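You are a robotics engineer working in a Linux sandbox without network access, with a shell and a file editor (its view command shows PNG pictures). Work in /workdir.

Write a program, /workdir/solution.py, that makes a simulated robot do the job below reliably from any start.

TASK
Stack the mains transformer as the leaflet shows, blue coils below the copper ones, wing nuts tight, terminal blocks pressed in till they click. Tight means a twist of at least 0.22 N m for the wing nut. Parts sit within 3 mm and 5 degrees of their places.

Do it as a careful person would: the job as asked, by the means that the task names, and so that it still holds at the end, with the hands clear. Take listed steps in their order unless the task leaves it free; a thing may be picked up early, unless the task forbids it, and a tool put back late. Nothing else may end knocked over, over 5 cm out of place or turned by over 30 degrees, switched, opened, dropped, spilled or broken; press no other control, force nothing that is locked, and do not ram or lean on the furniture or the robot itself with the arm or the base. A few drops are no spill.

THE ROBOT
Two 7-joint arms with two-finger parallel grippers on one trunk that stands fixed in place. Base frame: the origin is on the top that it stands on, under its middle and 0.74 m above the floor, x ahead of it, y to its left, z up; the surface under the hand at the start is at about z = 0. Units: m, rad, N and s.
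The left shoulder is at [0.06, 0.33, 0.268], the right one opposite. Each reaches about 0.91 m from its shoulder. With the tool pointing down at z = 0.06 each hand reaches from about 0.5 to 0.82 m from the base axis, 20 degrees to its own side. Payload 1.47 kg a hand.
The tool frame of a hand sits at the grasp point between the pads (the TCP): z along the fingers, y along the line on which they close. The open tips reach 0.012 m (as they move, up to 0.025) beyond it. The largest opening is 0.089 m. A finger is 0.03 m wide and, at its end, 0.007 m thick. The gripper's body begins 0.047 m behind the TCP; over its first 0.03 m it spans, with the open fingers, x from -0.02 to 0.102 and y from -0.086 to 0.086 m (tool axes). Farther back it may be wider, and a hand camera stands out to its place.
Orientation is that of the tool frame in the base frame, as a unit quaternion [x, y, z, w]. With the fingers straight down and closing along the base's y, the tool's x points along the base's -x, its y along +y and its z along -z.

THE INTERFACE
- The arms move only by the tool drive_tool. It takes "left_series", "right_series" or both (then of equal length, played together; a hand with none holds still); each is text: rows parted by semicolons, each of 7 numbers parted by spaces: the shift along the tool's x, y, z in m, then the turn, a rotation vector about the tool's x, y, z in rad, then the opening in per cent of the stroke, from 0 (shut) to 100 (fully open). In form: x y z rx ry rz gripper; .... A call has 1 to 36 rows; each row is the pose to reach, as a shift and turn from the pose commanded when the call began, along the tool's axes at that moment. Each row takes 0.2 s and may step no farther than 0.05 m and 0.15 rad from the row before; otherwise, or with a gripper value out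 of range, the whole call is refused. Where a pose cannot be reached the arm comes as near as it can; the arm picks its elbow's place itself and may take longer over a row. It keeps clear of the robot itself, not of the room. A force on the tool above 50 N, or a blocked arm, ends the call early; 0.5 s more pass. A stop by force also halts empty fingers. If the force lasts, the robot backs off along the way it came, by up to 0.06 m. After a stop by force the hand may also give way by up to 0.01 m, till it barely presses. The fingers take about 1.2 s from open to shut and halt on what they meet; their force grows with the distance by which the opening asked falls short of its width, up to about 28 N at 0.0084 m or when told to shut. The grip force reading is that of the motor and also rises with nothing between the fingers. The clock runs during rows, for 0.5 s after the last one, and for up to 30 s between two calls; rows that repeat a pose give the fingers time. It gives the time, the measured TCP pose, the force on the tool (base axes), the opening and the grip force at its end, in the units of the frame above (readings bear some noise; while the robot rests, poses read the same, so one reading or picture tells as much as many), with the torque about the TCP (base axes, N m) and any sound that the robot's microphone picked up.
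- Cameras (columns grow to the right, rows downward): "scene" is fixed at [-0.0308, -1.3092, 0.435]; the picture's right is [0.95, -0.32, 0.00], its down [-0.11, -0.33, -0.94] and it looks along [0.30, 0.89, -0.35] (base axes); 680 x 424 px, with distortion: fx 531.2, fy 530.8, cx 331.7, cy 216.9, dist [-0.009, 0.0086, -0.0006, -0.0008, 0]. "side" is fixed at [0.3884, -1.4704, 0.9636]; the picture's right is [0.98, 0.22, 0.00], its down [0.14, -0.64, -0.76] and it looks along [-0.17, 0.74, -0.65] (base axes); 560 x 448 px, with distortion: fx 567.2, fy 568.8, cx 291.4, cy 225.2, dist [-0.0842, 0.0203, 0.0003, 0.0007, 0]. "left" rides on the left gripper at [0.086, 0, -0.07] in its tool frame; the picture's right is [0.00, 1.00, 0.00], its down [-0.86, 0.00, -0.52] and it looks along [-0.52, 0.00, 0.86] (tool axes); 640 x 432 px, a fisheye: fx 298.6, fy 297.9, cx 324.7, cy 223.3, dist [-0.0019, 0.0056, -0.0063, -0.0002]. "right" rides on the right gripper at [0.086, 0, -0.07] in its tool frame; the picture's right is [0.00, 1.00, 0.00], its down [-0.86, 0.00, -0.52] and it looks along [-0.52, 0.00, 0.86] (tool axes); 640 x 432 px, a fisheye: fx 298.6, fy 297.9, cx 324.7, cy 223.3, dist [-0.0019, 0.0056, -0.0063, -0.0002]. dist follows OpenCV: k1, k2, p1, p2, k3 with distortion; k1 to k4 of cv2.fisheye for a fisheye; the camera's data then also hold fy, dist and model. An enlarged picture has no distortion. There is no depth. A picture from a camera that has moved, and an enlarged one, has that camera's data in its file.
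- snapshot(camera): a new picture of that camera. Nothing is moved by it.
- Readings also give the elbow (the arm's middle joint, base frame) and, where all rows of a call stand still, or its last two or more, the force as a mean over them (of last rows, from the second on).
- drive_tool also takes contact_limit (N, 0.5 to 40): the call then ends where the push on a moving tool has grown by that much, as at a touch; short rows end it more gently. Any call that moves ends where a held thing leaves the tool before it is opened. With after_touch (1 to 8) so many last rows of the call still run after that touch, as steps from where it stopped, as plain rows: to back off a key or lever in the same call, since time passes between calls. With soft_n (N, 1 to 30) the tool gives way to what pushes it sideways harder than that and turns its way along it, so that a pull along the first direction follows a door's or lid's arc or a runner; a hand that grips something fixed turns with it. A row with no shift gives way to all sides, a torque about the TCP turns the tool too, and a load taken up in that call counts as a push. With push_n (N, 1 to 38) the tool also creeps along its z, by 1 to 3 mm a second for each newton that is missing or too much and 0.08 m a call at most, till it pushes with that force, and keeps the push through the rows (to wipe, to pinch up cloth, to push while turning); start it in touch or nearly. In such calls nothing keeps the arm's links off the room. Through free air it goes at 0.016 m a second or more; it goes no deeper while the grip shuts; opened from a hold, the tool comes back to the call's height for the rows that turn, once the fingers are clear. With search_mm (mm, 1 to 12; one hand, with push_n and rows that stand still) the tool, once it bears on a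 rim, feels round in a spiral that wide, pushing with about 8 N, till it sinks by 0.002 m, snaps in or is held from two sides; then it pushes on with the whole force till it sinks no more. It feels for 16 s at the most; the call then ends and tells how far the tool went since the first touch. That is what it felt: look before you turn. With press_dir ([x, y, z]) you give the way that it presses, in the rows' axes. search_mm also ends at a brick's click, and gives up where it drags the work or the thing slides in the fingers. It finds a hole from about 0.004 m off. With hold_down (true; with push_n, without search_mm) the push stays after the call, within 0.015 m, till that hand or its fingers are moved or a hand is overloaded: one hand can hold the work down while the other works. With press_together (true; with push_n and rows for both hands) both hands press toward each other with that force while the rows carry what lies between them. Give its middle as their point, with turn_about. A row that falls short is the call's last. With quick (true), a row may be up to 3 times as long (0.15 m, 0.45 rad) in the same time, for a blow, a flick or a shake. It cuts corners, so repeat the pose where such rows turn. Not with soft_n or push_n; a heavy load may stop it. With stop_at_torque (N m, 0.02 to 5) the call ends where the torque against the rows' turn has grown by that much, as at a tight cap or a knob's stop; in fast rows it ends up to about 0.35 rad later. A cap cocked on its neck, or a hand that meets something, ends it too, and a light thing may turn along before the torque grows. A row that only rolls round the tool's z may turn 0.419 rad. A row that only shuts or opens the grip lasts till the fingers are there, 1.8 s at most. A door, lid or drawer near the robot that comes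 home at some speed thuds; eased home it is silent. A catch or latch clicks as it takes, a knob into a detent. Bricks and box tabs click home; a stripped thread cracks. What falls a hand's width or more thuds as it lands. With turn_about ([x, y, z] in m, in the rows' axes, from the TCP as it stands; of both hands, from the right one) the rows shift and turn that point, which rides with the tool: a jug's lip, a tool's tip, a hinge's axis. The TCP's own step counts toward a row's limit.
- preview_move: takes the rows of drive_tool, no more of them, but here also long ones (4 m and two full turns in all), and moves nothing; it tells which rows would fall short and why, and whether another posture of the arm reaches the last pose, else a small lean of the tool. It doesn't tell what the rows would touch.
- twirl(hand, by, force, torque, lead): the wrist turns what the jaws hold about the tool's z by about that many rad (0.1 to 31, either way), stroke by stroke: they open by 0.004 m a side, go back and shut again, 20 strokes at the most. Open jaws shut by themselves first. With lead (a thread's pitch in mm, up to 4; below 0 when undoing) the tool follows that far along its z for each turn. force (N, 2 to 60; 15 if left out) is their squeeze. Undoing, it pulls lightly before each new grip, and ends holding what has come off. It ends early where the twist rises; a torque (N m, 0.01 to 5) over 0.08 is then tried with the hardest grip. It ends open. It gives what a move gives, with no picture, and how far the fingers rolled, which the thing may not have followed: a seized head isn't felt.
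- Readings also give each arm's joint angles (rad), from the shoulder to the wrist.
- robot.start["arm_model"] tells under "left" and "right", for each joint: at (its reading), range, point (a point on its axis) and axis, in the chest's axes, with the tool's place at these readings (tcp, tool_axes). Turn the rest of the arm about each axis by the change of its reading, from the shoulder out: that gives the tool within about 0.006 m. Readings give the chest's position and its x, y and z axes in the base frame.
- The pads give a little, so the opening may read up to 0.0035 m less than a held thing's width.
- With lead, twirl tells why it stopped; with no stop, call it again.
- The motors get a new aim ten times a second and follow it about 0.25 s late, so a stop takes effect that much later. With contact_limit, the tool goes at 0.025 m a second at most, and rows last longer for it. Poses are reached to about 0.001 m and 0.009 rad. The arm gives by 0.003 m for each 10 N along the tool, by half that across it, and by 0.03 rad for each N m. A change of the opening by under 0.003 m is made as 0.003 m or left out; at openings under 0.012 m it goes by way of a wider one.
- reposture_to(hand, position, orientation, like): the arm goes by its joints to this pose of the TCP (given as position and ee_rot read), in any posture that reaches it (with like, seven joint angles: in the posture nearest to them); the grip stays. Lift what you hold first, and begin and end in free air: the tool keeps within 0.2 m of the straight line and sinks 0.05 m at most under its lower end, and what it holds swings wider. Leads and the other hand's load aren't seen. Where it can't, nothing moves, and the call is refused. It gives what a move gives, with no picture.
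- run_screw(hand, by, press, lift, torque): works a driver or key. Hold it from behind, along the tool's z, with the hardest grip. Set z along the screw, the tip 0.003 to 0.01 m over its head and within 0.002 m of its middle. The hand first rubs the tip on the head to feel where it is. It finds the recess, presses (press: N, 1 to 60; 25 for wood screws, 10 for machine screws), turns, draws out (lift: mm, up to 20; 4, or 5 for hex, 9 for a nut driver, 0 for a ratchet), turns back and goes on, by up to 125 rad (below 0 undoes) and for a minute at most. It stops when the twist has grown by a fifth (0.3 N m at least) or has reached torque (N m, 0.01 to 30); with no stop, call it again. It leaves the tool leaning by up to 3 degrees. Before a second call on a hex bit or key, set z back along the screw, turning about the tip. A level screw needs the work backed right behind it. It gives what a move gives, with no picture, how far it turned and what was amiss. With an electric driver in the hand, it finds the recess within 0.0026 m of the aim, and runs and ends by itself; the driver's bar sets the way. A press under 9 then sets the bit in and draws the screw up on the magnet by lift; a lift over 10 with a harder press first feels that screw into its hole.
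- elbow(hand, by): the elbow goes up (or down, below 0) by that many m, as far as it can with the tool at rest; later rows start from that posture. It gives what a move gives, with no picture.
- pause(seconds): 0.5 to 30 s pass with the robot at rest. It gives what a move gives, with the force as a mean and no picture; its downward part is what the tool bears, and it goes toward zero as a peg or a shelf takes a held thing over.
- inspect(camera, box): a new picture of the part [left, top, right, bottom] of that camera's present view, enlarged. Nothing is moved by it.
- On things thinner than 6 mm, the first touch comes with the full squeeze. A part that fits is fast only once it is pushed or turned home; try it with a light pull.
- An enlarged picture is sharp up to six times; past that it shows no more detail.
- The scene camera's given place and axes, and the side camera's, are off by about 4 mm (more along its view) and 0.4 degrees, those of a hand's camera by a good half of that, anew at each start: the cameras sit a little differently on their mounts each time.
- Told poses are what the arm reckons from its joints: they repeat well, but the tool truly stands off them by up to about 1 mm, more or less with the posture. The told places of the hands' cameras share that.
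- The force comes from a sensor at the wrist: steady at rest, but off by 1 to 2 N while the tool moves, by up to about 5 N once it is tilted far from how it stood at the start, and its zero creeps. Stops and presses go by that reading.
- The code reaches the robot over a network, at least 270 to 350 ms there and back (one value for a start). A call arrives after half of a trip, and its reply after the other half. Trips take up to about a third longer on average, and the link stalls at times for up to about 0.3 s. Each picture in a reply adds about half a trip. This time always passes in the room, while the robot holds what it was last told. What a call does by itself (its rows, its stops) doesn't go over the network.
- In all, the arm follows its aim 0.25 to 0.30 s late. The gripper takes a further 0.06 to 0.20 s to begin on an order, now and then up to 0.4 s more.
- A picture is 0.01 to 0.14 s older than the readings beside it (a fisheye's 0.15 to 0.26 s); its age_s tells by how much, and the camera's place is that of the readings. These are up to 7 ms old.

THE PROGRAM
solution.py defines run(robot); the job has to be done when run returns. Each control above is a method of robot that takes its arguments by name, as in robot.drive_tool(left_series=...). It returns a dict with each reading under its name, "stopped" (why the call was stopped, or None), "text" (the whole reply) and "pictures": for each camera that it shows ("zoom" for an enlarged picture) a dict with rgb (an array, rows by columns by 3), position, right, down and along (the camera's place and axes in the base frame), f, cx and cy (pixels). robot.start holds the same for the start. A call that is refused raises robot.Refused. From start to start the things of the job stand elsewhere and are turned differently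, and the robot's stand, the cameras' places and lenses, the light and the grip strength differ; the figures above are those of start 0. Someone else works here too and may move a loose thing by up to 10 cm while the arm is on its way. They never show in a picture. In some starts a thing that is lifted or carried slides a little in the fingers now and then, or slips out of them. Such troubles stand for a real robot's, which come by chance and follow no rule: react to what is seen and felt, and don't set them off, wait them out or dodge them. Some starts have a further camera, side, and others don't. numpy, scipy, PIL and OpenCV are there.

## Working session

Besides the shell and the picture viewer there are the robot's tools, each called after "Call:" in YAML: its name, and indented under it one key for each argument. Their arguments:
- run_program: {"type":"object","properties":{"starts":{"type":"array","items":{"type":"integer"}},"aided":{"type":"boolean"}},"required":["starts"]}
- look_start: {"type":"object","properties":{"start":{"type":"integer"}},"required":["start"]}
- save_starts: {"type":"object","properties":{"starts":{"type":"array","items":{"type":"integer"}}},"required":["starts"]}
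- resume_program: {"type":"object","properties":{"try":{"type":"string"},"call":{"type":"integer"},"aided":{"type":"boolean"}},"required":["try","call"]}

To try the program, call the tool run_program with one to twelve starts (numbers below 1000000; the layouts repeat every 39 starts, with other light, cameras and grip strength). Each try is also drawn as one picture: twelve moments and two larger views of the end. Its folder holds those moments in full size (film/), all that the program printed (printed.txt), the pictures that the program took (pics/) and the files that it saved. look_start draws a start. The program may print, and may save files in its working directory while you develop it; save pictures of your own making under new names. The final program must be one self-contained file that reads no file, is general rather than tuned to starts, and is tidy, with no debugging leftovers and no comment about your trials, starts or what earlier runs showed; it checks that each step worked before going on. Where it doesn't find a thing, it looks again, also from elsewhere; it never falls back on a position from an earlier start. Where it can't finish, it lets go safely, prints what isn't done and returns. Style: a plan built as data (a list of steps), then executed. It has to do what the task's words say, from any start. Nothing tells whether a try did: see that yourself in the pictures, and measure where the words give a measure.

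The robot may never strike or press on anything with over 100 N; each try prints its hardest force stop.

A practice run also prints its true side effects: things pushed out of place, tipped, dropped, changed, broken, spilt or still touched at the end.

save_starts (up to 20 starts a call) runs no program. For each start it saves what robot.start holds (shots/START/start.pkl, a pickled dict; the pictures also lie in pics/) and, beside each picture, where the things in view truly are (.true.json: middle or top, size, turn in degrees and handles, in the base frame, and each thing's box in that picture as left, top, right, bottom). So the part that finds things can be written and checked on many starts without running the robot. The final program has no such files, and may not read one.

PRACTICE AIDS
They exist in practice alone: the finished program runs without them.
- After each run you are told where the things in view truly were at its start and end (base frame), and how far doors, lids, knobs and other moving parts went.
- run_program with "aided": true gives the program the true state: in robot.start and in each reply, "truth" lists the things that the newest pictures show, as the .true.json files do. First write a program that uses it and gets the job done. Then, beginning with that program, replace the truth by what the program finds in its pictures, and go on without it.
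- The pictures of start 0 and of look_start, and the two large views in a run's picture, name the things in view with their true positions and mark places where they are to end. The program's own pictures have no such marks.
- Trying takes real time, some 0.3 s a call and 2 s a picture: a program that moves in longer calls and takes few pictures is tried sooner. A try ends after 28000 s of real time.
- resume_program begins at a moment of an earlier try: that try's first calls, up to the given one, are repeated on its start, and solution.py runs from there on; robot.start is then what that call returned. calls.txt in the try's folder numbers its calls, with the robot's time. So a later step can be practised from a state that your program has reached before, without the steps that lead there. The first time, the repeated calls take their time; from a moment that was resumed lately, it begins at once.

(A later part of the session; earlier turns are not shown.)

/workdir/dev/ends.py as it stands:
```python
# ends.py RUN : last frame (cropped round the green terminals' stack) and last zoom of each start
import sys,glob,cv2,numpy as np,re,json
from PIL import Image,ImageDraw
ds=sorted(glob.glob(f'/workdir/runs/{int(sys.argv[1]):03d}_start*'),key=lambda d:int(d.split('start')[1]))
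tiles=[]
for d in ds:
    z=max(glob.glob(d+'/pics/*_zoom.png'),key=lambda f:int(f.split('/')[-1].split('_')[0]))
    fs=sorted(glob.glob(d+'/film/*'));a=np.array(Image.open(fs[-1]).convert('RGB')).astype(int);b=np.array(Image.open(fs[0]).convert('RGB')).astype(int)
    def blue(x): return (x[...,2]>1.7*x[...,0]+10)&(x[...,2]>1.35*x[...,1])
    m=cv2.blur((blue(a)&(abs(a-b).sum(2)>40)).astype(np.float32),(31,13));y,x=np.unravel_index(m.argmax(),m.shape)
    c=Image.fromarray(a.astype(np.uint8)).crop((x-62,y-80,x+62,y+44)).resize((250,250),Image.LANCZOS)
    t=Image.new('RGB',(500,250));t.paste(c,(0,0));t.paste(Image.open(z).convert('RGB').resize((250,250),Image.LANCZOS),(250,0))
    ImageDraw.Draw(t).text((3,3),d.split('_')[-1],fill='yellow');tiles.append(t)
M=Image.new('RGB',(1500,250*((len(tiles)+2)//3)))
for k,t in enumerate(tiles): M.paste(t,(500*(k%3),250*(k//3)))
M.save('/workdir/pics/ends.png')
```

Call:
run_program:
  starts: [29,30,31,32,33,34,35,36,37,38,100,121]

```text
start 29: the program ran to its end; ended at 2024 s after 915 calls; force stops 0; side effects: none; picture: runs/048_start29/film.png
truly, at the start (base frame, m): transformer core middle [0.399, -0.191, 0.075], turned 81.0 degrees; iron yoke middle [0.447, 0.09, 0.012], turned -21.0 degrees; clamp bar middle [0.283, -0.158, 0.016], turned -109.0 degrees; fibre spacer middle [0.155, 0.1, 0.02], turned -61.0 degrees; primary coil middle [0.242, 0.248, 0.014], turned 37.0 degrees; fibre spacer middle [0.196, 0.027, 0.02], turned -61.0 degrees; secondary coil middle [0.2, -0.36, 0.014], turned -175.0 degrees; stud sleeve middle [0.422, -0.394, 0.057], turned -95.0 degrees; steel washer middle [0.292, -0.382, 0.02], turned -95.0 degrees; fibre spacer middle [0.228, 0.141, 0.02], turned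 -61.0 degrees; primary coil middle [0.393, 0.191, 0.014], turned 74.0 degrees; fibre spacer middle [0.269, 0.068, 0.02], turned -61.0 degrees; secondary coil middle [0.192, -0.606, 0.014], turned -28.0 degrees; stud sleeve middle [0.41, -0.514, 0.057], turned -95.0 degrees; steel washer middle [0.281, -0.502, 0.02], turned -95.0 degrees; wing nut middle [0.169, -0.264, 0.008], turned -31.0 degrees
truly, at the end (base frame, m): transformer core middle [0.399, -0.191, 0.075], turned 81.0 degrees; iron yoke middle [0.399, -0.191, 0.115], turned -99.0 degrees; clamp bar middle [0.399, -0.191, 0.131], turned -99.0 degrees; fibre spacer middle [0.394, -0.228, 0.071], turned 81.0 degrees; primary coil middle [0.394, -0.228, 0.054], turned -99.0 degrees; fibre spacer middle [0.394, -0.229, 0.037], turned -99.0 degrees; secondary coil middle [0.405, -0.154, 0.088], turned 172.0 degrees; stud sleeve middle [0.411, -0.111, 0.081], turned -43.0 degrees; steel washer middle [0.412, -0.11, 0.137], turned -40.0 degrees; fibre spacer middle [0.405, -0.153, 0.071], turned -8.0 degrees; primary coil middle [0.405, -0.153, 0.054], turned 82.0 degrees; fibre spacer middle [0.405, -0.153, 0.037], turned -8.0 degrees; secondary coil middle [0.394, -0.228, 0.088], turned 81.0 degrees; stud sleeve middle [0.387, -0.271, 0.081], turned -62.0 degrees; steel washer middle [0.388, -0.271, 0.137], turned -72.0 degrees; wing nut middle [0.411, -0.111, 0.149], turned 71.0 degrees
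the left arm finds no way there; trying again
the terminal lies a little differently; trying again
the terminal lies a little differently; trying again
the terminal lies a little differently; trying again

start 30: the program ran to its end; ended at 1961 s after 957 calls; force stops 0; side effects: none; picture: runs/048_start30/film.png
truly, at the start (base frame, m): transformer core middle [0.317, -0.155, 0.075], turned -86.0 degrees; iron yoke middle [0.433, -0.169, 0.012], turned -156.0 degrees; clamp bar middle [0.178, -0.14, 0.016], turned -74.0 degrees; fibre spacer middle [0.287, 0.148, 0.02], turned -102.0 degrees; primary coil middle [0.126, 0.051, 0.014], turned -152.0 degrees; fibre spacer middle [0.27, 0.066, 0.02], turned -102.0 degrees; secondary coil middle [0.223, -0.631, 0.014], turned 27.0 degrees; stud sleeve middle [0.356, -0.334, 0.057], turned -87.0 degrees; steel washer middle [0.226, -0.34, 0.02], turned -87.0 degrees; fibre spacer middle [0.369, 0.131, 0.02], turned -102.0 degrees; primary coil middle [0.516, 0.177, 0.014], turned -145.0 degrees; fibre spacer middle [0.352, 0.049, 0.02], turned -102.0 degrees; secondary coil middle [0.145, -0.55, 0.014], turned 104.0 degrees; stud sleeve middle [0.362, -0.454, 0.057], turned -87.0 degrees; steel washer middle [0.232, -0.46, 0.02], turned -87.0 degrees; wing nut middle [0.448, -0.38, 0.008], turned -38.0 degrees
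truly, at the end (base frame, m): transformer core middle [0.317, -0.155, 0.075], turned -86.0 degrees; iron yoke middle [0.317, -0.156, 0.115], turned -86.0 degrees; clamp bar middle [0.317, -0.156, 0.131], turned -86.0 degrees; fibre spacer middle [0.32, -0.194, 0.071], turned -176.0 degrees; primary coil middle [0.314, -0.117, 0.054], turned -85.0 degrees; fibre spacer middle [0.32, -0.194, 0.037], turned -176.0 degrees; secondary coil middle [0.32, -0.193, 0.088], turned -176.0 degrees; stud sleeve middle [0.311, -0.076, 0.081], turned -37.0 degrees; steel washer middle [0.311, -0.075, 0.137], turned -167.0 degrees; fibre spacer middle [0.314, -0.117, 0.071], turned -85.0 degrees; primary coil middle [0.32, -0.193, 0.054], turned 94.0 degrees; fibre spacer middle [0.314, -0.117, 0.037], turned -86.0 degrees; secondary coil middle [0.315, -0.118, 0.088], turned 5.0 degrees; stud sleeve middle [0.323, -0.237, 0.081], turned -50.0 degrees; steel washer middle [0.323, -0.237, 0.137], turned -19.0 degrees; wing nut middle [0.323, -0.236, 0.149], turned -124.0 degrees
the washer does not fit onto the core; trying again
the washer does not fit onto the core; trying again
the terminal lies a little differently; trying again
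the terminal lies a little differently; trying again

start 31: the program ran to its end; ended at 2475 s after 1105 calls; force stops 0; side effects: none; picture: runs/048_start31/film.png
truly, at the start (base frame, m): transformer core middle [0.315, 0.025, 0.075], turned -92.0 degrees; iron yoke middle [0.441, 0.04, 0.012], turned 144.0 degrees; clamp bar middle [0.225, 0.05, 0.016], turned -90.0 degrees; fibre spacer middle [0.25, 0.303, 0.02], turned -81.0 degrees; primary coil middle [0.117, 0.196, 0.014], turned -178.0 degrees; fibre spacer middle [0.263, 0.22, 0.02], turned -81.0 degrees; secondary coil middle [0.163, -0.194, 0.014], turned -163.0 degrees; stud sleeve middle [0.382, -0.183, 0.057], turned -89.0 degrees; steel washer middle [0.252, -0.185, 0.02], turned -89.0 degrees; fibre spacer middle [0.333, 0.316, 0.02], turned -81.0 degrees; primary coil middle [0.448, 0.289, 0.014], turned 27.0 degrees; fibre spacer middle [0.346, 0.233, 0.02], turned -81.0 degrees; secondary coil middle [0.429, -0.058, 0.014], turned 162.0 degrees; stud sleeve middle [0.384, -0.303, 0.057], turned -89.0 degrees; steel washer middle [0.254, -0.305, 0.02], turned -89.0 degrees; wing nut middle [0.27, -0.407, 0.008], turned -150.0 degrees
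truly, at the end (base frame, m): transformer core middle [0.315, 0.025, 0.075], turned -93.0 degrees; iron yoke middle [0.315, 0.024, 0.115], turned 87.0 degrees; clamp bar middle [0.315, 0.025, 0.131], turned -93.0 degrees; fibre spacer middle [0.317, 0.063, 0.071], turned -93.0 degrees; primary coil middle [0.317, 0.063, 0.054], turned -92.0 degrees; fibre spacer middle [0.317, 0.063, 0.037], turned -92.0 degrees; secondary coil middle [0.314, -0.014, 0.088], turned 177.0 degrees; stud sleeve middle [0.318, 0.106, 0.081], turned -58.0 degrees; steel washer middle [0.319, 0.105, 0.137], turned -137.0 degrees; fibre spacer middle [0.314, -0.014, 0.071], turned 177.0 degrees; primary coil middle [0.314, -0.013, 0.054], turned -93.0 degrees; fibre spacer middle [0.313, -0.013, 0.037], turned 177.0 degrees; secondary coil middle [0.317, 0.062, 0.088], turned 87.0 degrees; stud sleeve middle [0.311, -0.056, 0.081], turned -46.0 degrees; steel washer middle [0.311, -0.057, 0.137], turned -152.0 degrees; wing nut middle [0.311, -0.056, 0.149], turned 111.0 degrees
the right arm finds no way there; trying again
the right arm finds no way there; trying again
the right arm finds no way there; trying again
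the left arm finds no way there; trying again
the left arm finds no way there; trying again
the left arm finds no way there; trying again
the fingers did not close on the nut; trying again
the nut is not where it was; looking for it
the fingers did not close on the nut; trying again
the fingers did not close on the nut; trying again
the nut is not where it was; looking for it
the nut is not seen where it was put; looking for it
the terminal lies a little differently; trying again
the terminal lies a little differently; trying again

start 32: the program ran to its end; ended at 1750 s after 840 calls; force stops 0; side effects: none; picture: runs/048_start32/film.png
truly, at the start (base frame, m): transformer core middle [0.379, -0.245, 0.075], turned 7.0 degrees; iron yoke middle [0.444, -0.011, 0.012], turned 157.0 degrees; clamp bar middle [0.217, -0.24, 0.016], turned -104.0 degrees; fibre spacer middle [0.257, 0.036, 0.02], turned -93.0 degrees; primary coil middle [0.356, 0.212, 0.014], turned 28.0 degrees; fibre spacer middle [0.253, -0.048, 0.02], turned -93.0 degrees; secondary coil middle [0.135, -0.653, 0.014], turned 109.0 degrees; stud sleeve middle [0.383, -0.491, 0.057], turned -96.0 degrees; steel washer middle [0.254, -0.478, 0.02], turned -96.0 degrees; fibre spacer middle [0.341, 0.032, 0.02], turned -93.0 degrees; primary coil middle [0.107, -0.092, 0.014], turned 116.0 degrees; fibre spacer middle [0.337, -0.052, 0.02], turned -93.0 degrees; secondary coil middle [0.471, -0.446, 0.014], turned 36.0 degrees; stud sleeve middle [0.371, -0.611, 0.057], turned -96.0 degrees; steel washer middle [0.241, -0.597, 0.02], turned -96.0 degrees; wing nut middle [0.16, -0.532, 0.008], turned 127.0 degrees
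truly, at the end (base frame, m): transformer core middle [0.379, -0.245, 0.075], turned 7.0 degrees; iron yoke middle [0.38, -0.245, 0.115], turned -173.0 degrees; clamp bar middle [0.379, -0.245, 0.131], turned -174.0 degrees; fibre spacer middle [0.342, -0.249, 0.071], turned -173.0 degrees; primary coil middle [0.342, -0.249, 0.054], turned -83.0 degrees; fibre spacer middle [0.342, -0.25, 0.037], turned -173.0 degrees; secondary coil middle [0.342, -0.249, 0.088], turned -173.0 degrees; stud sleeve middle [0.46, -0.235, 0.081], turned -59.0 degrees; steel washer middle [0.459, -0.235, 0.137], turned -59.0 degrees; fibre spacer middle [0.418, -0.24, 0.071], turned -173.0 degrees; primary coil middle [0.418, -0.24, 0.054], turned -173.0 degrees; fibre spacer middle [0.418, -0.241, 0.037], turned -173.0 degrees; secondary coil middle [0.418, -0.24, 0.088], turned 97.0 degrees; stud sleeve middle [0.299, -0.254, 0.081], turned -29.0 degrees; steel washer middle [0.299, -0.254, 0.137], turned -59.0 degrees; wing nut middle [0.299, -0.254, 0.149], turned 145.0 degrees
the left arm finds no way there; trying again
the terminal lies a little differently; trying again
the terminal lies a little differently; trying again
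the terminal lies a little differently; trying again

start 33: the program ran to its end; ended at 3315 s after 1405 calls; force stops 0; side effects: none; picture: runs/048_start33/film.png
truly, at the start (base frame, m): transformer core middle [0.331, -0.123, 0.075], turned -169.0 degrees; iron yoke middle [0.267, 0.343, 0.012], turned -72.0 degrees; clamp bar middle [0.17, -0.051, 0.016], turned -107.0 degrees; fibre spacer middle [0.158, 0.192, 0.02], turned -86.0 degrees; primary coil middle [0.039, 0.153, 0.014], turned 0.0 degrees; fibre spacer middle [0.163, 0.108, 0.02], turned -86.0 degrees; secondary coil middle [0.054, -0.471, 0.014], turned 115.0 degrees; stud sleeve middle [0.334, -0.262, 0.057], turned -91.0 degrees; steel washer middle [0.204, -0.26, 0.02], turned -91.0 degrees; fibre spacer middle [0.242, 0.197, 0.02], turned -86.0 degrees; primary coil middle [0.368, 0.051, 0.014], turned -75.0 degrees; fibre spacer middle [0.247, 0.113, 0.02], turned -86.0 degrees; secondary coil middle [0.276, -0.479, 0.014], turned -103.0 degrees; stud sleeve middle [0.332, -0.382, 0.057], turned -91.0 degrees; steel washer middle [0.202, -0.38, 0.02], turned -91.0 degrees; wing nut middle [0.111, -0.239, 0.008], turned 76.0 degrees
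truly, at the end (base frame, m): transformer core middle [0.33, -0.123, 0.075], turned -169.0 degrees; iron yoke middle [0.331, -0.124, 0.115], turned -170.0 degrees; clamp bar middle [0.331, -0.123, 0.131], turned 10.0 degrees; fibre spacer middle [0.294, -0.13, 0.071], turned -79.0 degrees; primary coil middle [0.293, -0.13, 0.054], turned 11.0 degrees; fibre spacer middle [0.293, -0.13, 0.037], turned 11.0 degrees; secondary coil middle [0.294, -0.13, 0.088], turned -169.0 degrees; stud sleeve middle [0.41, -0.109, 0.081], turned -79.0 degrees; steel washer middle [0.41, -0.109, 0.137], turned -116.0 degrees; fibre spacer middle [0.368, -0.117, 0.071], turned -169.0 degrees; primary coil middle [0.369, -0.117, 0.054], turned -79.0 degrees; fibre spacer middle [0.368, -0.116, 0.037], turned -169.0 degrees; secondary coil middle [0.368, -0.116, 0.088], turned -79.0 degrees; stud sleeve middle [0.25, -0.138, 0.081], turned -23.0 degrees; steel washer middle [0.251, -0.137, 0.137], turned -36.0 degrees; wing nut middle [0.251, -0.138, 0.149], turned -92.0 degrees
the fingers did not close on the nut; trying again
the nut is not where it was; looking for it
the fingers did not close on the nut; trying again
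the nut lies a little differently; trying again
the left arm finds no way there; trying again
the left arm finds no way there; trying again
the left arm finds no way there; trying again
the left arm finds no way there; trying again
the left arm finds no way there; trying again
the terminal lies a little differently; trying again
the terminal lies a little differently; trying again
the terminal slipped from the fingers; looking for it

start 34: the program ran to its end; ended at 274 s after 109 calls; force stops 0; side effects: none; picture: runs/048_start34/film.png
truly, at the start (base frame, m): transformer core middle [0.376, -0.368, 0.075], turned -11.0 degrees; iron yoke middle [0.477, -0.197, 0.012], turned 69.0 degrees; clamp bar middle [0.225, -0.35, 0.016], turned -90.0 degrees; fibre spacer middle [0.195, -0.062, 0.02], turned -126.0 degrees; primary coil middle [0.158, 0.04, 0.014], turned 60.0 degrees; fibre spacer middle [0.145, -0.129, 0.02], turned -126.0 degrees; secondary coil middle [0.306, -0.739, 0.014], turned 30.0 degrees; stud sleeve middle [0.369, -0.523, 0.057], turned -85.0 degrees; steel washer middle [0.239, -0.534, 0.02], turned -85.0 degrees; fibre spacer middle [0.263, -0.111, 0.02], turned -126.0 degrees; primary coil middle [0.529, -0.004, 0.014], turned -106.0 degrees; fibre spacer middle [0.213, -0.179, 0.02], turned -126.0 degrees; secondary coil middle [0.464, -0.57, 0.014], turned 156.0 degrees; stud sleeve middle [0.379, -0.642, 0.057], turned -85.0 degrees; steel washer middle [0.25, -0.653, 0.02], turned -85.0 degrees; wing nut middle [0.203, -0.787, 0.008], turned 166.0 degrees
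truly, at the end (base frame, m): transformer core middle [0.376, -0.368, 0.075], turned -11.0 degrees; iron yoke middle [0.477, -0.197, 0.012], turned 69.0 degrees; clamp bar middle [0.225, -0.35, 0.016], turned -90.0 degrees; fibre spacer middle [0.195, -0.062, 0.02], turned -126.0 degrees; primary coil middle [0.158, 0.04, 0.014], turned 60.0 degrees; fibre spacer middle [0.145, -0.129, 0.02], turned -126.0 degrees; secondary coil middle [0.306, -0.739, 0.014], turned 30.0 degrees; stud sleeve middle [0.369, -0.523, 0.057], turned -85.0 degrees; steel washer middle [0.239, -0.534, 0.02], turned -85.0 degrees; fibre spacer middle [0.413, -0.376, 0.037], turned 169.0 degrees; primary coil middle [0.529, -0.004, 0.014], turned -106.0 degrees; fibre spacer middle [0.339, -0.362, 0.037], turned 169.0 degrees; secondary coil middle [0.464, -0.57, 0.014], turned 156.0 degrees; stud sleeve middle [0.379, -0.642, 0.057], turned -85.0 degrees; steel washer middle [0.25, -0.653, 0.02], turned -85.0 degrees; wing nut middle [0.203, -0.787, 0.008], turned 166.0 degrees
Stopped: no hand can reach the blue coil's place. Not done: blue coil, blue coil, spacer, spacer, copper coil, copper coil, yoke, sleeve, sleeve, bar, washer, washer, nut, nut, tightening the nuts, terminal, terminal.

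start 35: the program ran to its end; ended at 2935 s after 1214 calls; force stops 0; side effects: none; picture: runs/048_start35/film.png
truly, at the start (base frame, m): transformer core middle [0.376, -0.285, 0.075], turned -77.0 degrees; iron yoke middle [0.447, -0.123, 0.012], turned 175.0 degrees; clamp bar middle [0.269, -0.26, 0.016], turned -91.0 degrees; fibre spacer middle [0.228, 0.008, 0.02], turned -97.0 degrees; primary coil middle [0.387, 0.185, 0.014], turned 162.0 degrees; fibre spacer middle [0.218, -0.075, 0.02], turned -97.0 degrees; secondary coil middle [0.266, -0.66, 0.014], turned 159.0 degrees; stud sleeve middle [0.385, -0.44, 0.057], turned -90.0 degrees; steel washer middle [0.255, -0.44, 0.02], turned -90.0 degrees; fibre spacer middle [0.312, -0.002, 0.02], turned -97.0 degrees; primary coil middle [0.11, 0.106, 0.014], turned 85.0 degrees; fibre spacer middle [0.301, -0.085, 0.02], turned -97.0 degrees; secondary coil middle [0.048, -0.564, 0.014], turned -13.0 degrees; stud sleeve middle [0.385, -0.56, 0.057], turned -90.0 degrees; steel washer middle [0.255, -0.56, 0.02], turned -90.0 degrees; wing nut middle [0.214, -0.496, 0.008], turned -11.0 degrees
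truly, at the end (base frame, m): transformer core middle [0.376, -0.285, 0.075], turned -77.0 degrees; iron yoke middle [0.376, -0.284, 0.115], turned 103.0 degrees; clamp bar middle [0.375, -0.284, 0.131], turned -77.0 degrees; fibre spacer middle [0.384, -0.321, 0.071], turned 103.0 degrees; primary coil middle [0.368, -0.247, 0.054], turned -167.0 degrees; fibre spacer middle [0.384, -0.321, 0.037], turned 103.0 degrees; secondary coil middle [0.367, -0.247, 0.088], turned 103.0 degrees; stud sleeve middle [0.357, -0.205, 0.081], turned -46.0 degrees; steel washer middle [0.356, -0.206, 0.137], turned -41.0 degrees; fibre spacer middle [0.368, -0.248, 0.071], turned -77.0 degrees; primary coil middle [0.383, -0.321, 0.054], turned -77.0 degrees; fibre spacer middle [0.367, -0.247, 0.037], turned -77.0 degrees; secondary coil middle [0.384, -0.321, 0.088], turned 103.0 degrees; stud sleeve middle [0.394, -0.363, 0.081], turned -64.0 degrees; steel washer middle [0.394, -0.363, 0.137], turned -114.0 degrees; wing nut middle [0.357, -0.206, 0.149], turned 4.0 degrees
the copper coil stops short of its seat; trying again
the nut is not seen where it was put; looking for it
the nut lies a little differently; trying again
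the terminal lies a little differently; trying again

start 36: the program ran to its end; ended at 2149 s after 961 calls; force stops 0; side effects: none; picture: runs/048_start36/film.png
truly, at the start (base frame, m): transformer core middle [0.335, -0.094, 0.075], turned -89.0 degrees; iron yoke middle [0.115, -0.037, 0.012], turned 37.0 degrees; clamp bar middle [0.224, -0.057, 0.016], turned -82.0 degrees; fibre spacer middle [0.25, 0.181, 0.02], turned -75.0 degrees; primary coil middle [0.474, 0.022, 0.014], turned 56.0 degrees; fibre spacer middle [0.272, 0.1, 0.02], turned -75.0 degrees; secondary coil middle [0.154, -0.468, 0.014], turned 169.0 degrees; stud sleeve middle [0.382, -0.244, 0.057], turned -91.0 degrees; steel washer middle [0.252, -0.243, 0.02], turned -91.0 degrees; fibre spacer middle [0.331, 0.204, 0.02], turned -75.0 degrees; primary coil middle [0.449, 0.204, 0.014], turned -48.0 degrees; fibre spacer middle [0.353, 0.123, 0.02], turned -75.0 degrees; secondary coil middle [0.168, -0.22, 0.014], turned -133.0 degrees; stud sleeve middle [0.381, -0.364, 0.057], turned -91.0 degrees; steel washer middle [0.251, -0.363, 0.02], turned -91.0 degrees; wing nut middle [0.312, -0.365, 0.018], turned 93.0 degrees
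truly, at the end (base frame, m): transformer core middle [0.335, -0.094, 0.075], turned -89.0 degrees; iron yoke middle [0.335, -0.094, 0.115], turned 90.0 degrees; clamp bar middle [0.335, -0.093, 0.131], turned -90.0 degrees; fibre spacer middle [0.335, -0.055, 0.071], turned -90.0 degrees; primary coil middle [0.335, -0.056, 0.054], turned 90.0 degrees; fibre spacer middle [0.335, -0.055, 0.037], turned -90.0 degrees; secondary coil middle [0.335, -0.131, 0.088], turned 0.0 degrees; stud sleeve middle [0.334, -0.013, 0.081], turned -64.0 degrees; steel washer middle [0.334, -0.012, 0.137], turned -135.0 degrees; fibre spacer middle [0.335, -0.132, 0.071], turned -180.0 degrees; primary coil middle [0.335, -0.132, 0.054], turned -90.0 degrees; fibre spacer middle [0.335, -0.132, 0.037], turned -89.0 degrees; secondary coil middle [0.334, -0.056, 0.088], turned 91.0 degrees; stud sleeve middle [0.336, -0.175, 0.081], turned -61.0 degrees; steel washer middle [0.335, -0.174, 0.137], turned -37.0 degrees; wing nut middle [0.335, -0.175, 0.149], turned -13.0 degrees
the left arm finds no way there; trying again
the left arm finds no way there; trying again
the nut lies a little differently; trying again
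the terminal lies a little differently; trying again
the right arm finds no way there; trying again
the left arm finds no way there; trying again

start 37: the program ran to its end; ended at 2488 s after 1099 calls; force stops 0; side effects: none; picture: runs/048_start37/film.png
truly, at the start (base frame, m): transformer core middle [0.363, -0.385, 0.075], turned 180.0 degrees; iron yoke middle [0.162, -0.084, 0.012], turned -180.0 degrees; clamp bar middle [0.191, -0.378, 0.016], turned -96.0 degrees; fibre spacer middle [0.311, -0.078, 0.02], turned -118.0 degrees; primary coil middle [0.193, 0.041, 0.014], turned -49.0 degrees; fibre spacer middle [0.272, -0.152, 0.02], turned -118.0 degrees; secondary coil middle [0.248, -0.775, 0.014], turned -177.0 degrees; stud sleeve middle [0.398, -0.567, 0.057], turned -85.0 degrees; steel washer middle [0.268, -0.577, 0.02], turned -85.0 degrees; fibre spacer middle [0.385, -0.117, 0.02], turned -118.0 degrees; primary coil middle [0.396, 0.056, 0.014], turned -130.0 degrees; fibre spacer middle [0.346, -0.191, 0.02], turned -118.0 degrees; secondary coil middle [0.158, -0.53, 0.014], turned -9.0 degrees; stud sleeve middle [0.407, -0.686, 0.057], turned -85.0 degrees; steel washer middle [0.278, -0.697, 0.02], turned -85.0 degrees; wing nut middle [0.208, -0.637, 0.008], turned 94.0 degrees
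truly, at the end (base frame, m): transformer core middle [0.363, -0.385, 0.075], turned 180.0 degrees; iron yoke middle [0.363, -0.385, 0.115], turned 180.0 degrees; clamp bar middle [0.364, -0.384, 0.131], turned 179.0 degrees; fibre spacer middle [0.326, -0.385, 0.071], turned 180.0 degrees; primary coil middle [0.326, -0.385, 0.054], turned 90.0 degrees; fibre spacer middle [0.326, -0.384, 0.037], turned 0.0 degrees; secondary coil middle [0.326, -0.384, 0.088], turned -91.0 degrees; stud sleeve middle [0.444, -0.384, 0.081], turned -71.0 degrees; steel washer middle [0.445, -0.385, 0.137], turned -71.0 degrees; fibre spacer middle [0.402, -0.385, 0.071], turned 180.0 degrees; primary coil middle [0.401, -0.385, 0.054], turned 180.0 degrees; fibre spacer middle [0.401, -0.384, 0.037], turned 180.0 degrees; secondary coil middle [0.402, -0.385, 0.088], turned -90.0 degrees; stud sleeve middle [0.283, -0.385, 0.081], turned -55.0 degrees; steel washer middle [0.283, -0.384, 0.137], turned -100.0 degrees; wing nut middle [0.282, -0.384, 0.149], turned -36.0 degrees
the spacer slipped from the fingers; looking for it
the fingers did not close on the spacer; trying again
the spacer slipped from the fingers; looking for it
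the fingers did not close on the spacer; trying again
the fingers did not close on the spacer; trying again
the spacer slipped from the fingers; looking for it
the bar slipped from the fingers; looking for it
the bar slipped from the fingers; looking for it
the bar stops short of its seat; trying again
the terminal lies a little differently; trying again
the terminal lies a little differently; trying again

start 38: the program ran to its end; ended at 2161 s after 990 calls; force stops 0; side effects: none; picture: runs/048_start38/film.png
truly, at the start (base frame, m): transformer core middle [0.355, -0.379, 0.075], turned 103.0 degrees; iron yoke middle [0.109, -0.117, 0.012], turned 73.0 degrees; clamp bar middle [0.186, -0.296, 0.016], turned -102.0 degrees; fibre spacer middle [0.328, -0.109, 0.02], turned -65.0 degrees; primary coil middle [0.176, 0.034, 0.014], turned 154.0 degrees; fibre spacer middle [0.364, -0.185, 0.02], turned -65.0 degrees; secondary coil middle [0.545, -0.626, 0.014], turned 162.0 degrees; stud sleeve middle [0.382, -0.553, 0.057], turned -91.0 degrees; steel washer middle [0.252, -0.55, 0.02], turned -91.0 degrees; fibre spacer middle [0.405, -0.074, 0.02], turned -65.0 degrees; primary coil middle [0.215, -0.046, 0.014], turned 88.0 degrees; fibre spacer middle [0.44, -0.15, 0.02], turned -65.0 degrees; secondary coil middle [0.448, -0.76, 0.014], turned -90.0 degrees; stud sleeve middle [0.379, -0.673, 0.057], turned -91.0 degrees; steel washer middle [0.249, -0.67, 0.02], turned -91.0 degrees; wing nut middle [0.459, -0.261, 0.008], turned -153.0 degrees
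truly, at the end (base frame, m): transformer core middle [0.355, -0.379, 0.075], turned 103.0 degrees; iron yoke middle [0.355, -0.377, 0.115], turned -77.0 degrees; clamp bar middle [0.354, -0.379, 0.131], turned -77.0 degrees; fibre spacer middle [0.347, -0.341, 0.071], turned 13.0 degrees; primary coil middle [0.363, -0.415, 0.054], turned 13.0 degrees; fibre spacer middle [0.347, -0.342, 0.037], turned 12.0 degrees; secondary coil middle [0.347, -0.342, 0.088], turned -167.0 degrees; stud sleeve middle [0.337, -0.299, 0.081], turned -66.0 degrees; steel washer middle [0.337, -0.299, 0.137], turned -78.0 degrees; fibre spacer middle [0.364, -0.416, 0.071], turned -168.0 degrees; primary coil middle [0.347, -0.342, 0.054], turned 102.0 degrees; fibre spacer middle [0.364, -0.415, 0.037], turned -167.0 degrees; secondary coil middle [0.363, -0.416, 0.088], turned 103.0 degrees; stud sleeve middle [0.373, -0.458, 0.081], turned -64.0 degrees; steel washer middle [0.373, -0.458, 0.137], turned -123.0 degrees; wing nut middle [0.337, -0.3, 0.149], turned 66.0 degrees
the left arm finds no way there; trying again
the left arm finds no way there; trying again
the left arm finds no way there; trying again
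the terminal lies a little differently; trying again
the terminal slipped from the fingers; looking for it
the terminal lies a little differently; trying again
the terminal lies a little differently; trying again

start 100: the program ran to its end; ended at 3004 s after 1274 calls; force stops 1, the hardest at 50 N; side effects: none; picture: runs/048_start100/film.png
truly, at the start (base frame, m): transformer core middle [0.332, -0.096, 0.075], turned -88.0 degrees; iron yoke middle [0.467, -0.096, 0.012], turned 60.0 degrees; clamp bar middle [0.229, -0.069, 0.016], turned -75.0 degrees; fibre spacer middle [0.186, 0.219, 0.02], turned -68.0 degrees; primary coil middle [0.38, 0.266, 0.014], turned -81.0 degrees; fibre spacer middle [0.218, 0.141, 0.02], turned -68.0 degrees; secondary coil middle [0.529, -0.418, 0.014], turned 27.0 degrees; stud sleeve middle [0.385, -0.24, 0.057], turned -90.0 degrees; steel washer middle [0.255, -0.24, 0.02], turned -90.0 degrees; fibre spacer middle [0.264, 0.25, 0.02], turned -68.0 degrees; primary coil middle [0.46, 0.04, 0.014], turned 131.0 degrees; fibre spacer middle [0.296, 0.173, 0.02], turned -68.0 degrees; secondary coil middle [0.506, -0.319, 0.014], turned -142.0 degrees; stud sleeve middle [0.385, -0.36, 0.057], turned -90.0 degrees; steel washer middle [0.255, -0.36, 0.02], turned -90.0 degrees; wing nut middle [0.141, -0.046, 0.008], turned -170.0 degrees
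truly, at the end (base frame, m): transformer core middle [0.332, -0.096, 0.075], turned -87.0 degrees; iron yoke middle [0.333, -0.096, 0.115], turned 93.0 degrees; clamp bar middle [0.333, -0.097, 0.131], turned -87.0 degrees; fibre spacer middle [0.331, -0.058, 0.071], turned -178.0 degrees; primary coil middle [0.334, -0.134, 0.054], turned -177.0 degrees; fibre spacer middle [0.331, -0.059, 0.037], turned -87.0 degrees; secondary coil middle [0.335, -0.133, 0.088], turned 93.0 degrees; stud sleeve middle [0.329, -0.016, 0.081], turned -61.0 degrees; steel washer middle [0.329, -0.016, 0.137], turned -147.0 degrees; fibre spacer middle [0.335, -0.134, 0.071], turned -87.0 degrees; primary coil middle [0.331, -0.059, 0.054], turned -178.0 degrees; fibre spacer middle [0.334, -0.133, 0.037], turned -177.0 degrees; secondary coil middle [0.331, -0.058, 0.088], turned 2.0 degrees; stud sleeve middle [0.336, -0.177, 0.081], turned -58.0 degrees; steel washer middle [0.336, -0.177, 0.137], turned -37.0 degrees; wing nut middle [0.329, -0.015, 0.149], turned -63.0 degrees
the spacer slipped from the fingers; looking for it
the blue coil stops short of its seat; trying again
the spacer stops short of its seat; trying again
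the spacer slipped from the fingers; looking for it
the nut lies a little differently; trying again
the nut slipped from the fingers; looking for it
the nut slipped from the fingers; looking for it
the fingers did not close on the nut; trying again
the nut lies a little differently; trying again
the left arm finds no way there; trying again
the left arm finds no way there; trying again
the left arm finds no way there; trying again
the right arm finds no way there; trying again
the left arm met something on its way; trying again
the terminal lies a little differently; trying again

start 121: the program ran to its end; ended at 3163 s after 1395 calls; force stops 0; side effects: none; picture: runs/048_start121/film.png
truly, at the start (base frame, m): transformer core middle [0.328, -0.074, 0.075], turned -80.0 degrees; iron yoke middle [0.419, -0.131, 0.012], turned 85.0 degrees; clamp bar middle [0.195, -0.048, 0.016], turned -94.0 degrees; fibre spacer middle [0.332, 0.166, 0.02], turned -88.0 degrees; primary coil middle [0.117, 0.164, 0.014], turned 4.0 degrees; fibre spacer middle [0.336, 0.082, 0.02], turned -88.0 degrees; secondary coil middle [0.112, -0.415, 0.014], turned -77.0 degrees; stud sleeve middle [0.403, -0.269, 0.057], turned -91.0 degrees; steel washer middle [0.274, -0.266, 0.02], turned -91.0 degrees; fibre spacer middle [0.416, 0.17, 0.02], turned -88.0 degrees; primary coil middle [0.482, 0.296, 0.014], turned -38.0 degrees; fibre spacer middle [0.42, 0.086, 0.02], turned -88.0 degrees; secondary coil middle [0.079, -0.228, 0.014], turned -83.0 degrees; stud sleeve middle [0.401, -0.389, 0.057], turned -91.0 degrees; steel washer middle [0.271, -0.386, 0.02], turned -91.0 degrees; wing nut middle [0.142, -0.177, 0.008], turned -85.0 degrees
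truly, at the end (base frame, m): transformer core middle [0.328, -0.074, 0.075], turned -80.0 degrees; iron yoke middle [0.329, -0.074, 0.115], turned 100.0 degrees; clamp bar middle [0.327, -0.074, 0.131], turned -80.0 degrees; fibre spacer middle [0.32, -0.037, 0.071], turned 100.0 degrees; primary coil middle [0.321, -0.036, 0.054], turned 9.0 degrees; fibre spacer middle [0.321, -0.037, 0.037], turned -80.0 degrees; secondary coil middle [0.335, -0.112, 0.088], turned 100.0 degrees; stud sleeve middle [0.314, 0.006, 0.081], turned -53.0 degrees; steel washer middle [0.314, 0.005, 0.137], turned -141.0 degrees; fibre spacer middle [0.335, -0.112, 0.071], turned -80.0 degrees; primary coil middle [0.335, -0.112, 0.054], turned -170.0 degrees; fibre spacer middle [0.335, -0.112, 0.037], turned -80.0 degrees; secondary coil middle [0.321, -0.037, 0.088], turned 100.0 degrees; stud sleeve middle [0.342, -0.154, 0.081], turned -54.0 degrees; steel washer middle [0.342, -0.153, 0.137], turned -29.0 degrees; wing nut middle [0.313, 0.005, 0.149], turned -94.0 degrees
the right arm finds no way there; trying again
the right arm finds no way there; trying again
the right arm finds no way there; trying again
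the spacer slipped from the fingers; looking for it
the spacer slipped from the fingers; looking for it
the right arm fell short; trying again
the right arm finds no way there; trying again
the right arm finds no way there; trying again
the right arm finds no way there; trying again
the left arm finds no way there; trying again
the left arm finds no way there; trying again
the sleeve slipped from the fingers; looking for it
the terminal lies a little differently; trying again
```

```bash
cd /workdir && python3 dev/ends.py 48; bash dev/lg.sh 48 start34 | grep -v "preview" | cut -c1-230 | tail -42; cat dev/pl.py | head -40; sed -n 186,200p src/b_shapes.py
```

```text
[22 44 38s] FIND core ['(375.6 -365.4 0.0 y169.0 t0.0) 0.78']
[22 44 48s] FIND bar ['(224.2 -346.7 16.0 y90.0 t0.0) 1.03']
[22 44 58s] FIND spacer ['(212.8 -176.0 20.0 y53.4 t0.0) 0.92', '(145.0 -125.9 20.0 y53.1 t0.0) 0.92', '(262.8 -108.4 20.0 y54.0 t0.0) 0.91', '(195.3 
[22 44 76s] FIND blue coil ['(526.6 -2.5 14.0 y73.8 t0.0) 0.96', '(157.1 43.9 14.0 y60.0 t0.0) 0.95']
[36 90 95s] CALIBRATED right True [-1.09  1.28  1.85 -2.51  1.16 -6.82]
[52 124 112s] CALIBRATED left True [ 5.33 -1.77 -1.87  0.4  -0.68  0.64]
[52 124 147s] FIND core ['(375.9 -367.7 0.0 y169.4 t0.0) 0.78']
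[52 124 165s] FIND board ['(309.7 -587.6 0.0 y95.3 t0.0) 1.06']
[52 124 180s] FIND bar ['(225.3 -350.1 16.0 y90.2 t0.0) 1.03']
[52 124 191s] FIND spacer ['(214.1 -179.0 20.0 y53.7 t0.0) 0.92', '(196.1 -61.6 20.0 y53.8 t0.0) 0.91', '(263.5 -111.3 20.0 y54.3 t0.0) 0.91', '(146.4
[52 124 208s] FIND blue coil ['(531.8 -1.7 14.0 y73.8 t0.0) 0.97', '(160.8 41.0 14.0 y60.3 t0.0) 0.95']
[52 124 228s] FIND copper coil ['(465.0 -568.8 14.0 y66.2 t0.0) 1.03', '(306.0 -738.0 14.0 y30.7 t0.0) 0.99']
[52 124 230s] FIND sleeve ['(369.8 -522.4 57.0 y0.0 t0.0) 1.04', '(379.2 -640.4 57.0 y0.0 t0.0) 1.02']
[52 124 232s] FIND washer ['(249.4 -652.4 19.5 y-0.0 t0.0) 0.70', '(239.7 -533.2 19.5 y-0.0 t0.0) 0.63']
[52 124 256s] FIND yoke ['(478.0 -195.3 12.0 y69.1 t0.0) 0.85']
[52 124 292s] FIND terminal ['(175.4 -582.3 9.0 y175.0 t0.0) 0.63', '(140.2 -411.6 9.0 y-43.3 t0.0) 0.56']
[52 124 336s] FIND nut ['(203.1 -786.9 8.0 y166.8 t0.0) 0.73', '(152.7 -487.2 8.0 y-35.7 t0.0) 0.49']
[52 124 343s] LEG spacer (214.1 -179.0 20.0 y53.7 t0.0) right w50 (227.8 -189.1 42.7 h144 l45) -> (335.4 -377.5 59.7 h79 l45) last 7.6s
[60 174 359s]   measure#1 core True s0.87 (375.4 -368.7 -0.2 y169.4 t0.0) moved [-0.49 -0.95 -0.22] 0.1deg
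[63 179 362s]   measure#2 spacer True s1.05 (213.4 -179.1 20.0 y53.8 t0.0) moved [-0.73 -0.06  0.  ] 0.1deg
[71 195 369s]   LOAD#3 spacer held s1.07 [ 0.18 -0.31  0.09] [ 0.06  0.11 -0.16]
[72 195 372s]   measure#4 core True s0.86 (375.5 -368.7 -0.1 y169.4 t0.1) moved [ 0.06 -0.01 -0.13] 0.1deg
[80 214 381s]   measure#5 spacer True s1.08 (338.8 -362.2 36.8 y-10.7 t0.1) moved [ 0.74 -0.54  0.01] 0.1deg
[80 214 382s] LEG spacer (263.5 -111.3 20.0 y54.3 t0.0) right w50 (263.5 -111.3 40.6 h54 l0) -> (412.8 -375.6 57.6 h-11 l0) last 1.0s
[86 225 389s]   measure#6 core True s0.91 (375.0 -368.3 -0.4 y169.3 t0.1) moved [-0.52  0.34 -0.39] 0.1deg
[89 229 392s]   measure#7 spacer True s0.99 (262.9 -111.8 20.0 y53.9 t0.0) moved [-0.68 -0.58  0.01] 0.4deg
[98 246 401s]   LOAD#8 spacer held s1.01 [-0.12 -0.24 -0.15] [ 0.19  0.03 -0.3 ]
[99 246 404s]   measure#9 core True s0.89 (375.0 -368.4 -0.2 y169.3 t0.0) moved [ 0.05 -0.03 -0.25] 0.0deg
[107 266 416s]   measure#10 spacer True s0.92 (412.5 -375.7 36.8 y-10.5 t0.0) moved [ 0.19 -0.34  0.01] 0.1deg
[107 266 416s] TROUBLE in first_leg : no hand can reach the blue coil's place
[107 266 416s]  > withdraw
[109 274 420s] END
exec(open('/workdir/dev/off.py').read())
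class OH:
    def __init__(s,name,start):
        s.name=name;s.arm=Arm(start["arm_model"][name], make_pose(np.transpose(start["chest axes"]), start["chest position"]));s.calibrated=True;s.load=None
def planner(d,call=None):
    f=sorted(glob.glob(f'/workdir/runs/{d}/v/state*.pkl'))[-1] if call is None else f'/workdir/runs/{d}/v/state{call:04d}.pkl'
    st=pickle.load(open(f,'rb'));b=Bench();b.things=[]
    for k,p,f,x in st['things']:
        t=Thing(k,p);b.things.append(t)
        if f:b.fitted[t]=f
    for t,f in b.fitted.items(): b.fitted[t]=Seat(f[0],b.of_kind(f[1])[0])
    b.area=st['area'];b.room.pose=st['room']
    return Planner(b,[OH(n,st['start']) for n in('right','left')]),st
def tl(T): return '(%.1f %.1f %.1f h%.0f l%.0f)'%(*(T[:3,3]*1e3),math.degrees(math.atan2(T[0,1],-T[1,1])),math.degrees(lean_of(T)))
def why(p,hand,thing,pose,g,placing=False,rise=0):
    tool=pose@g.tool;j,c=hand.arm.solve(tool[None]);out=[tl(tool),'ik %.1f'%c[0],'up %.1f'%hand.arm.solve(raised(tool,.07)[None])[1][0],np.round(j[0],1)]
    for nm,balls in(('hand',moved_balls(tool,hand_balls(g.width+.012))),('link',hand.arm.link_balls(j)[0])):
        r=[(o.kind,round(1e3*min(clearance(balls+np.r_[0,0,h,0],[o]) for h in(0,.035,.07)))) for o in p.bench.obstacles(hand,thing)]
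        out+=[nm,[x for x in r if x[1]<3]]
    return out
                                              circle(s * STUD, 0, 32.6, 8.7, 14),
                                              circle(s * STUD, 0, STUD_TOP, 3, 16))],
        "brown", face(PLATE_TOP, math.pi, (5, 5), (5, 20), (16, 12), (30, 21), (58, 21)), [rest(0)],
        rods=[(s * STUD, 0, low, high, 3.9) for s in (1, -1) for low, high in ((40, 128), (130, 149))],
        alike=symmetries(2)),
    "leaflet": Shape([box(152, 0, -50, 304, 420, 100), box(76, 0, -90, 152, 420, 180)],
                     [oblong(152, 0, 0, 304, 420, 8)], rests=[rest(1, LEAFLET_SLOPE)]),
    "board": Shape(
        [box(0, 0, 5, 180, 190, 10)]
        + [solid for s in (1, -1) for solid in (box(s * 60, -65, 14, 17, 41, 8), drum(s * 60, 65, 20, 8, 20))],
        [oblong(0, 0, 10, 180, 190, 7)] + [oblong(0, s * 35, 10, 20, 6, 2) for s in (1, -1)],
        "wood", face(10, math.pi, (20, 10), (70, 10), (20, 80), (80, 85)), [rest(0)], alike=symmetries(1)),
    "pedestal": Shape([box(0, 0, 4, 70, 70, 8), box(0, 0, 8.5, 38, 38, 17)]),
    "blocks": Shape([box(s * 55, 0, 6, 12, 48, 12) for s in (1, -1)] + [box(0, 0, 2, 98, 12, 4)]),
    "robot": Shape([solid for s in (1, -1) for solid in (
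```

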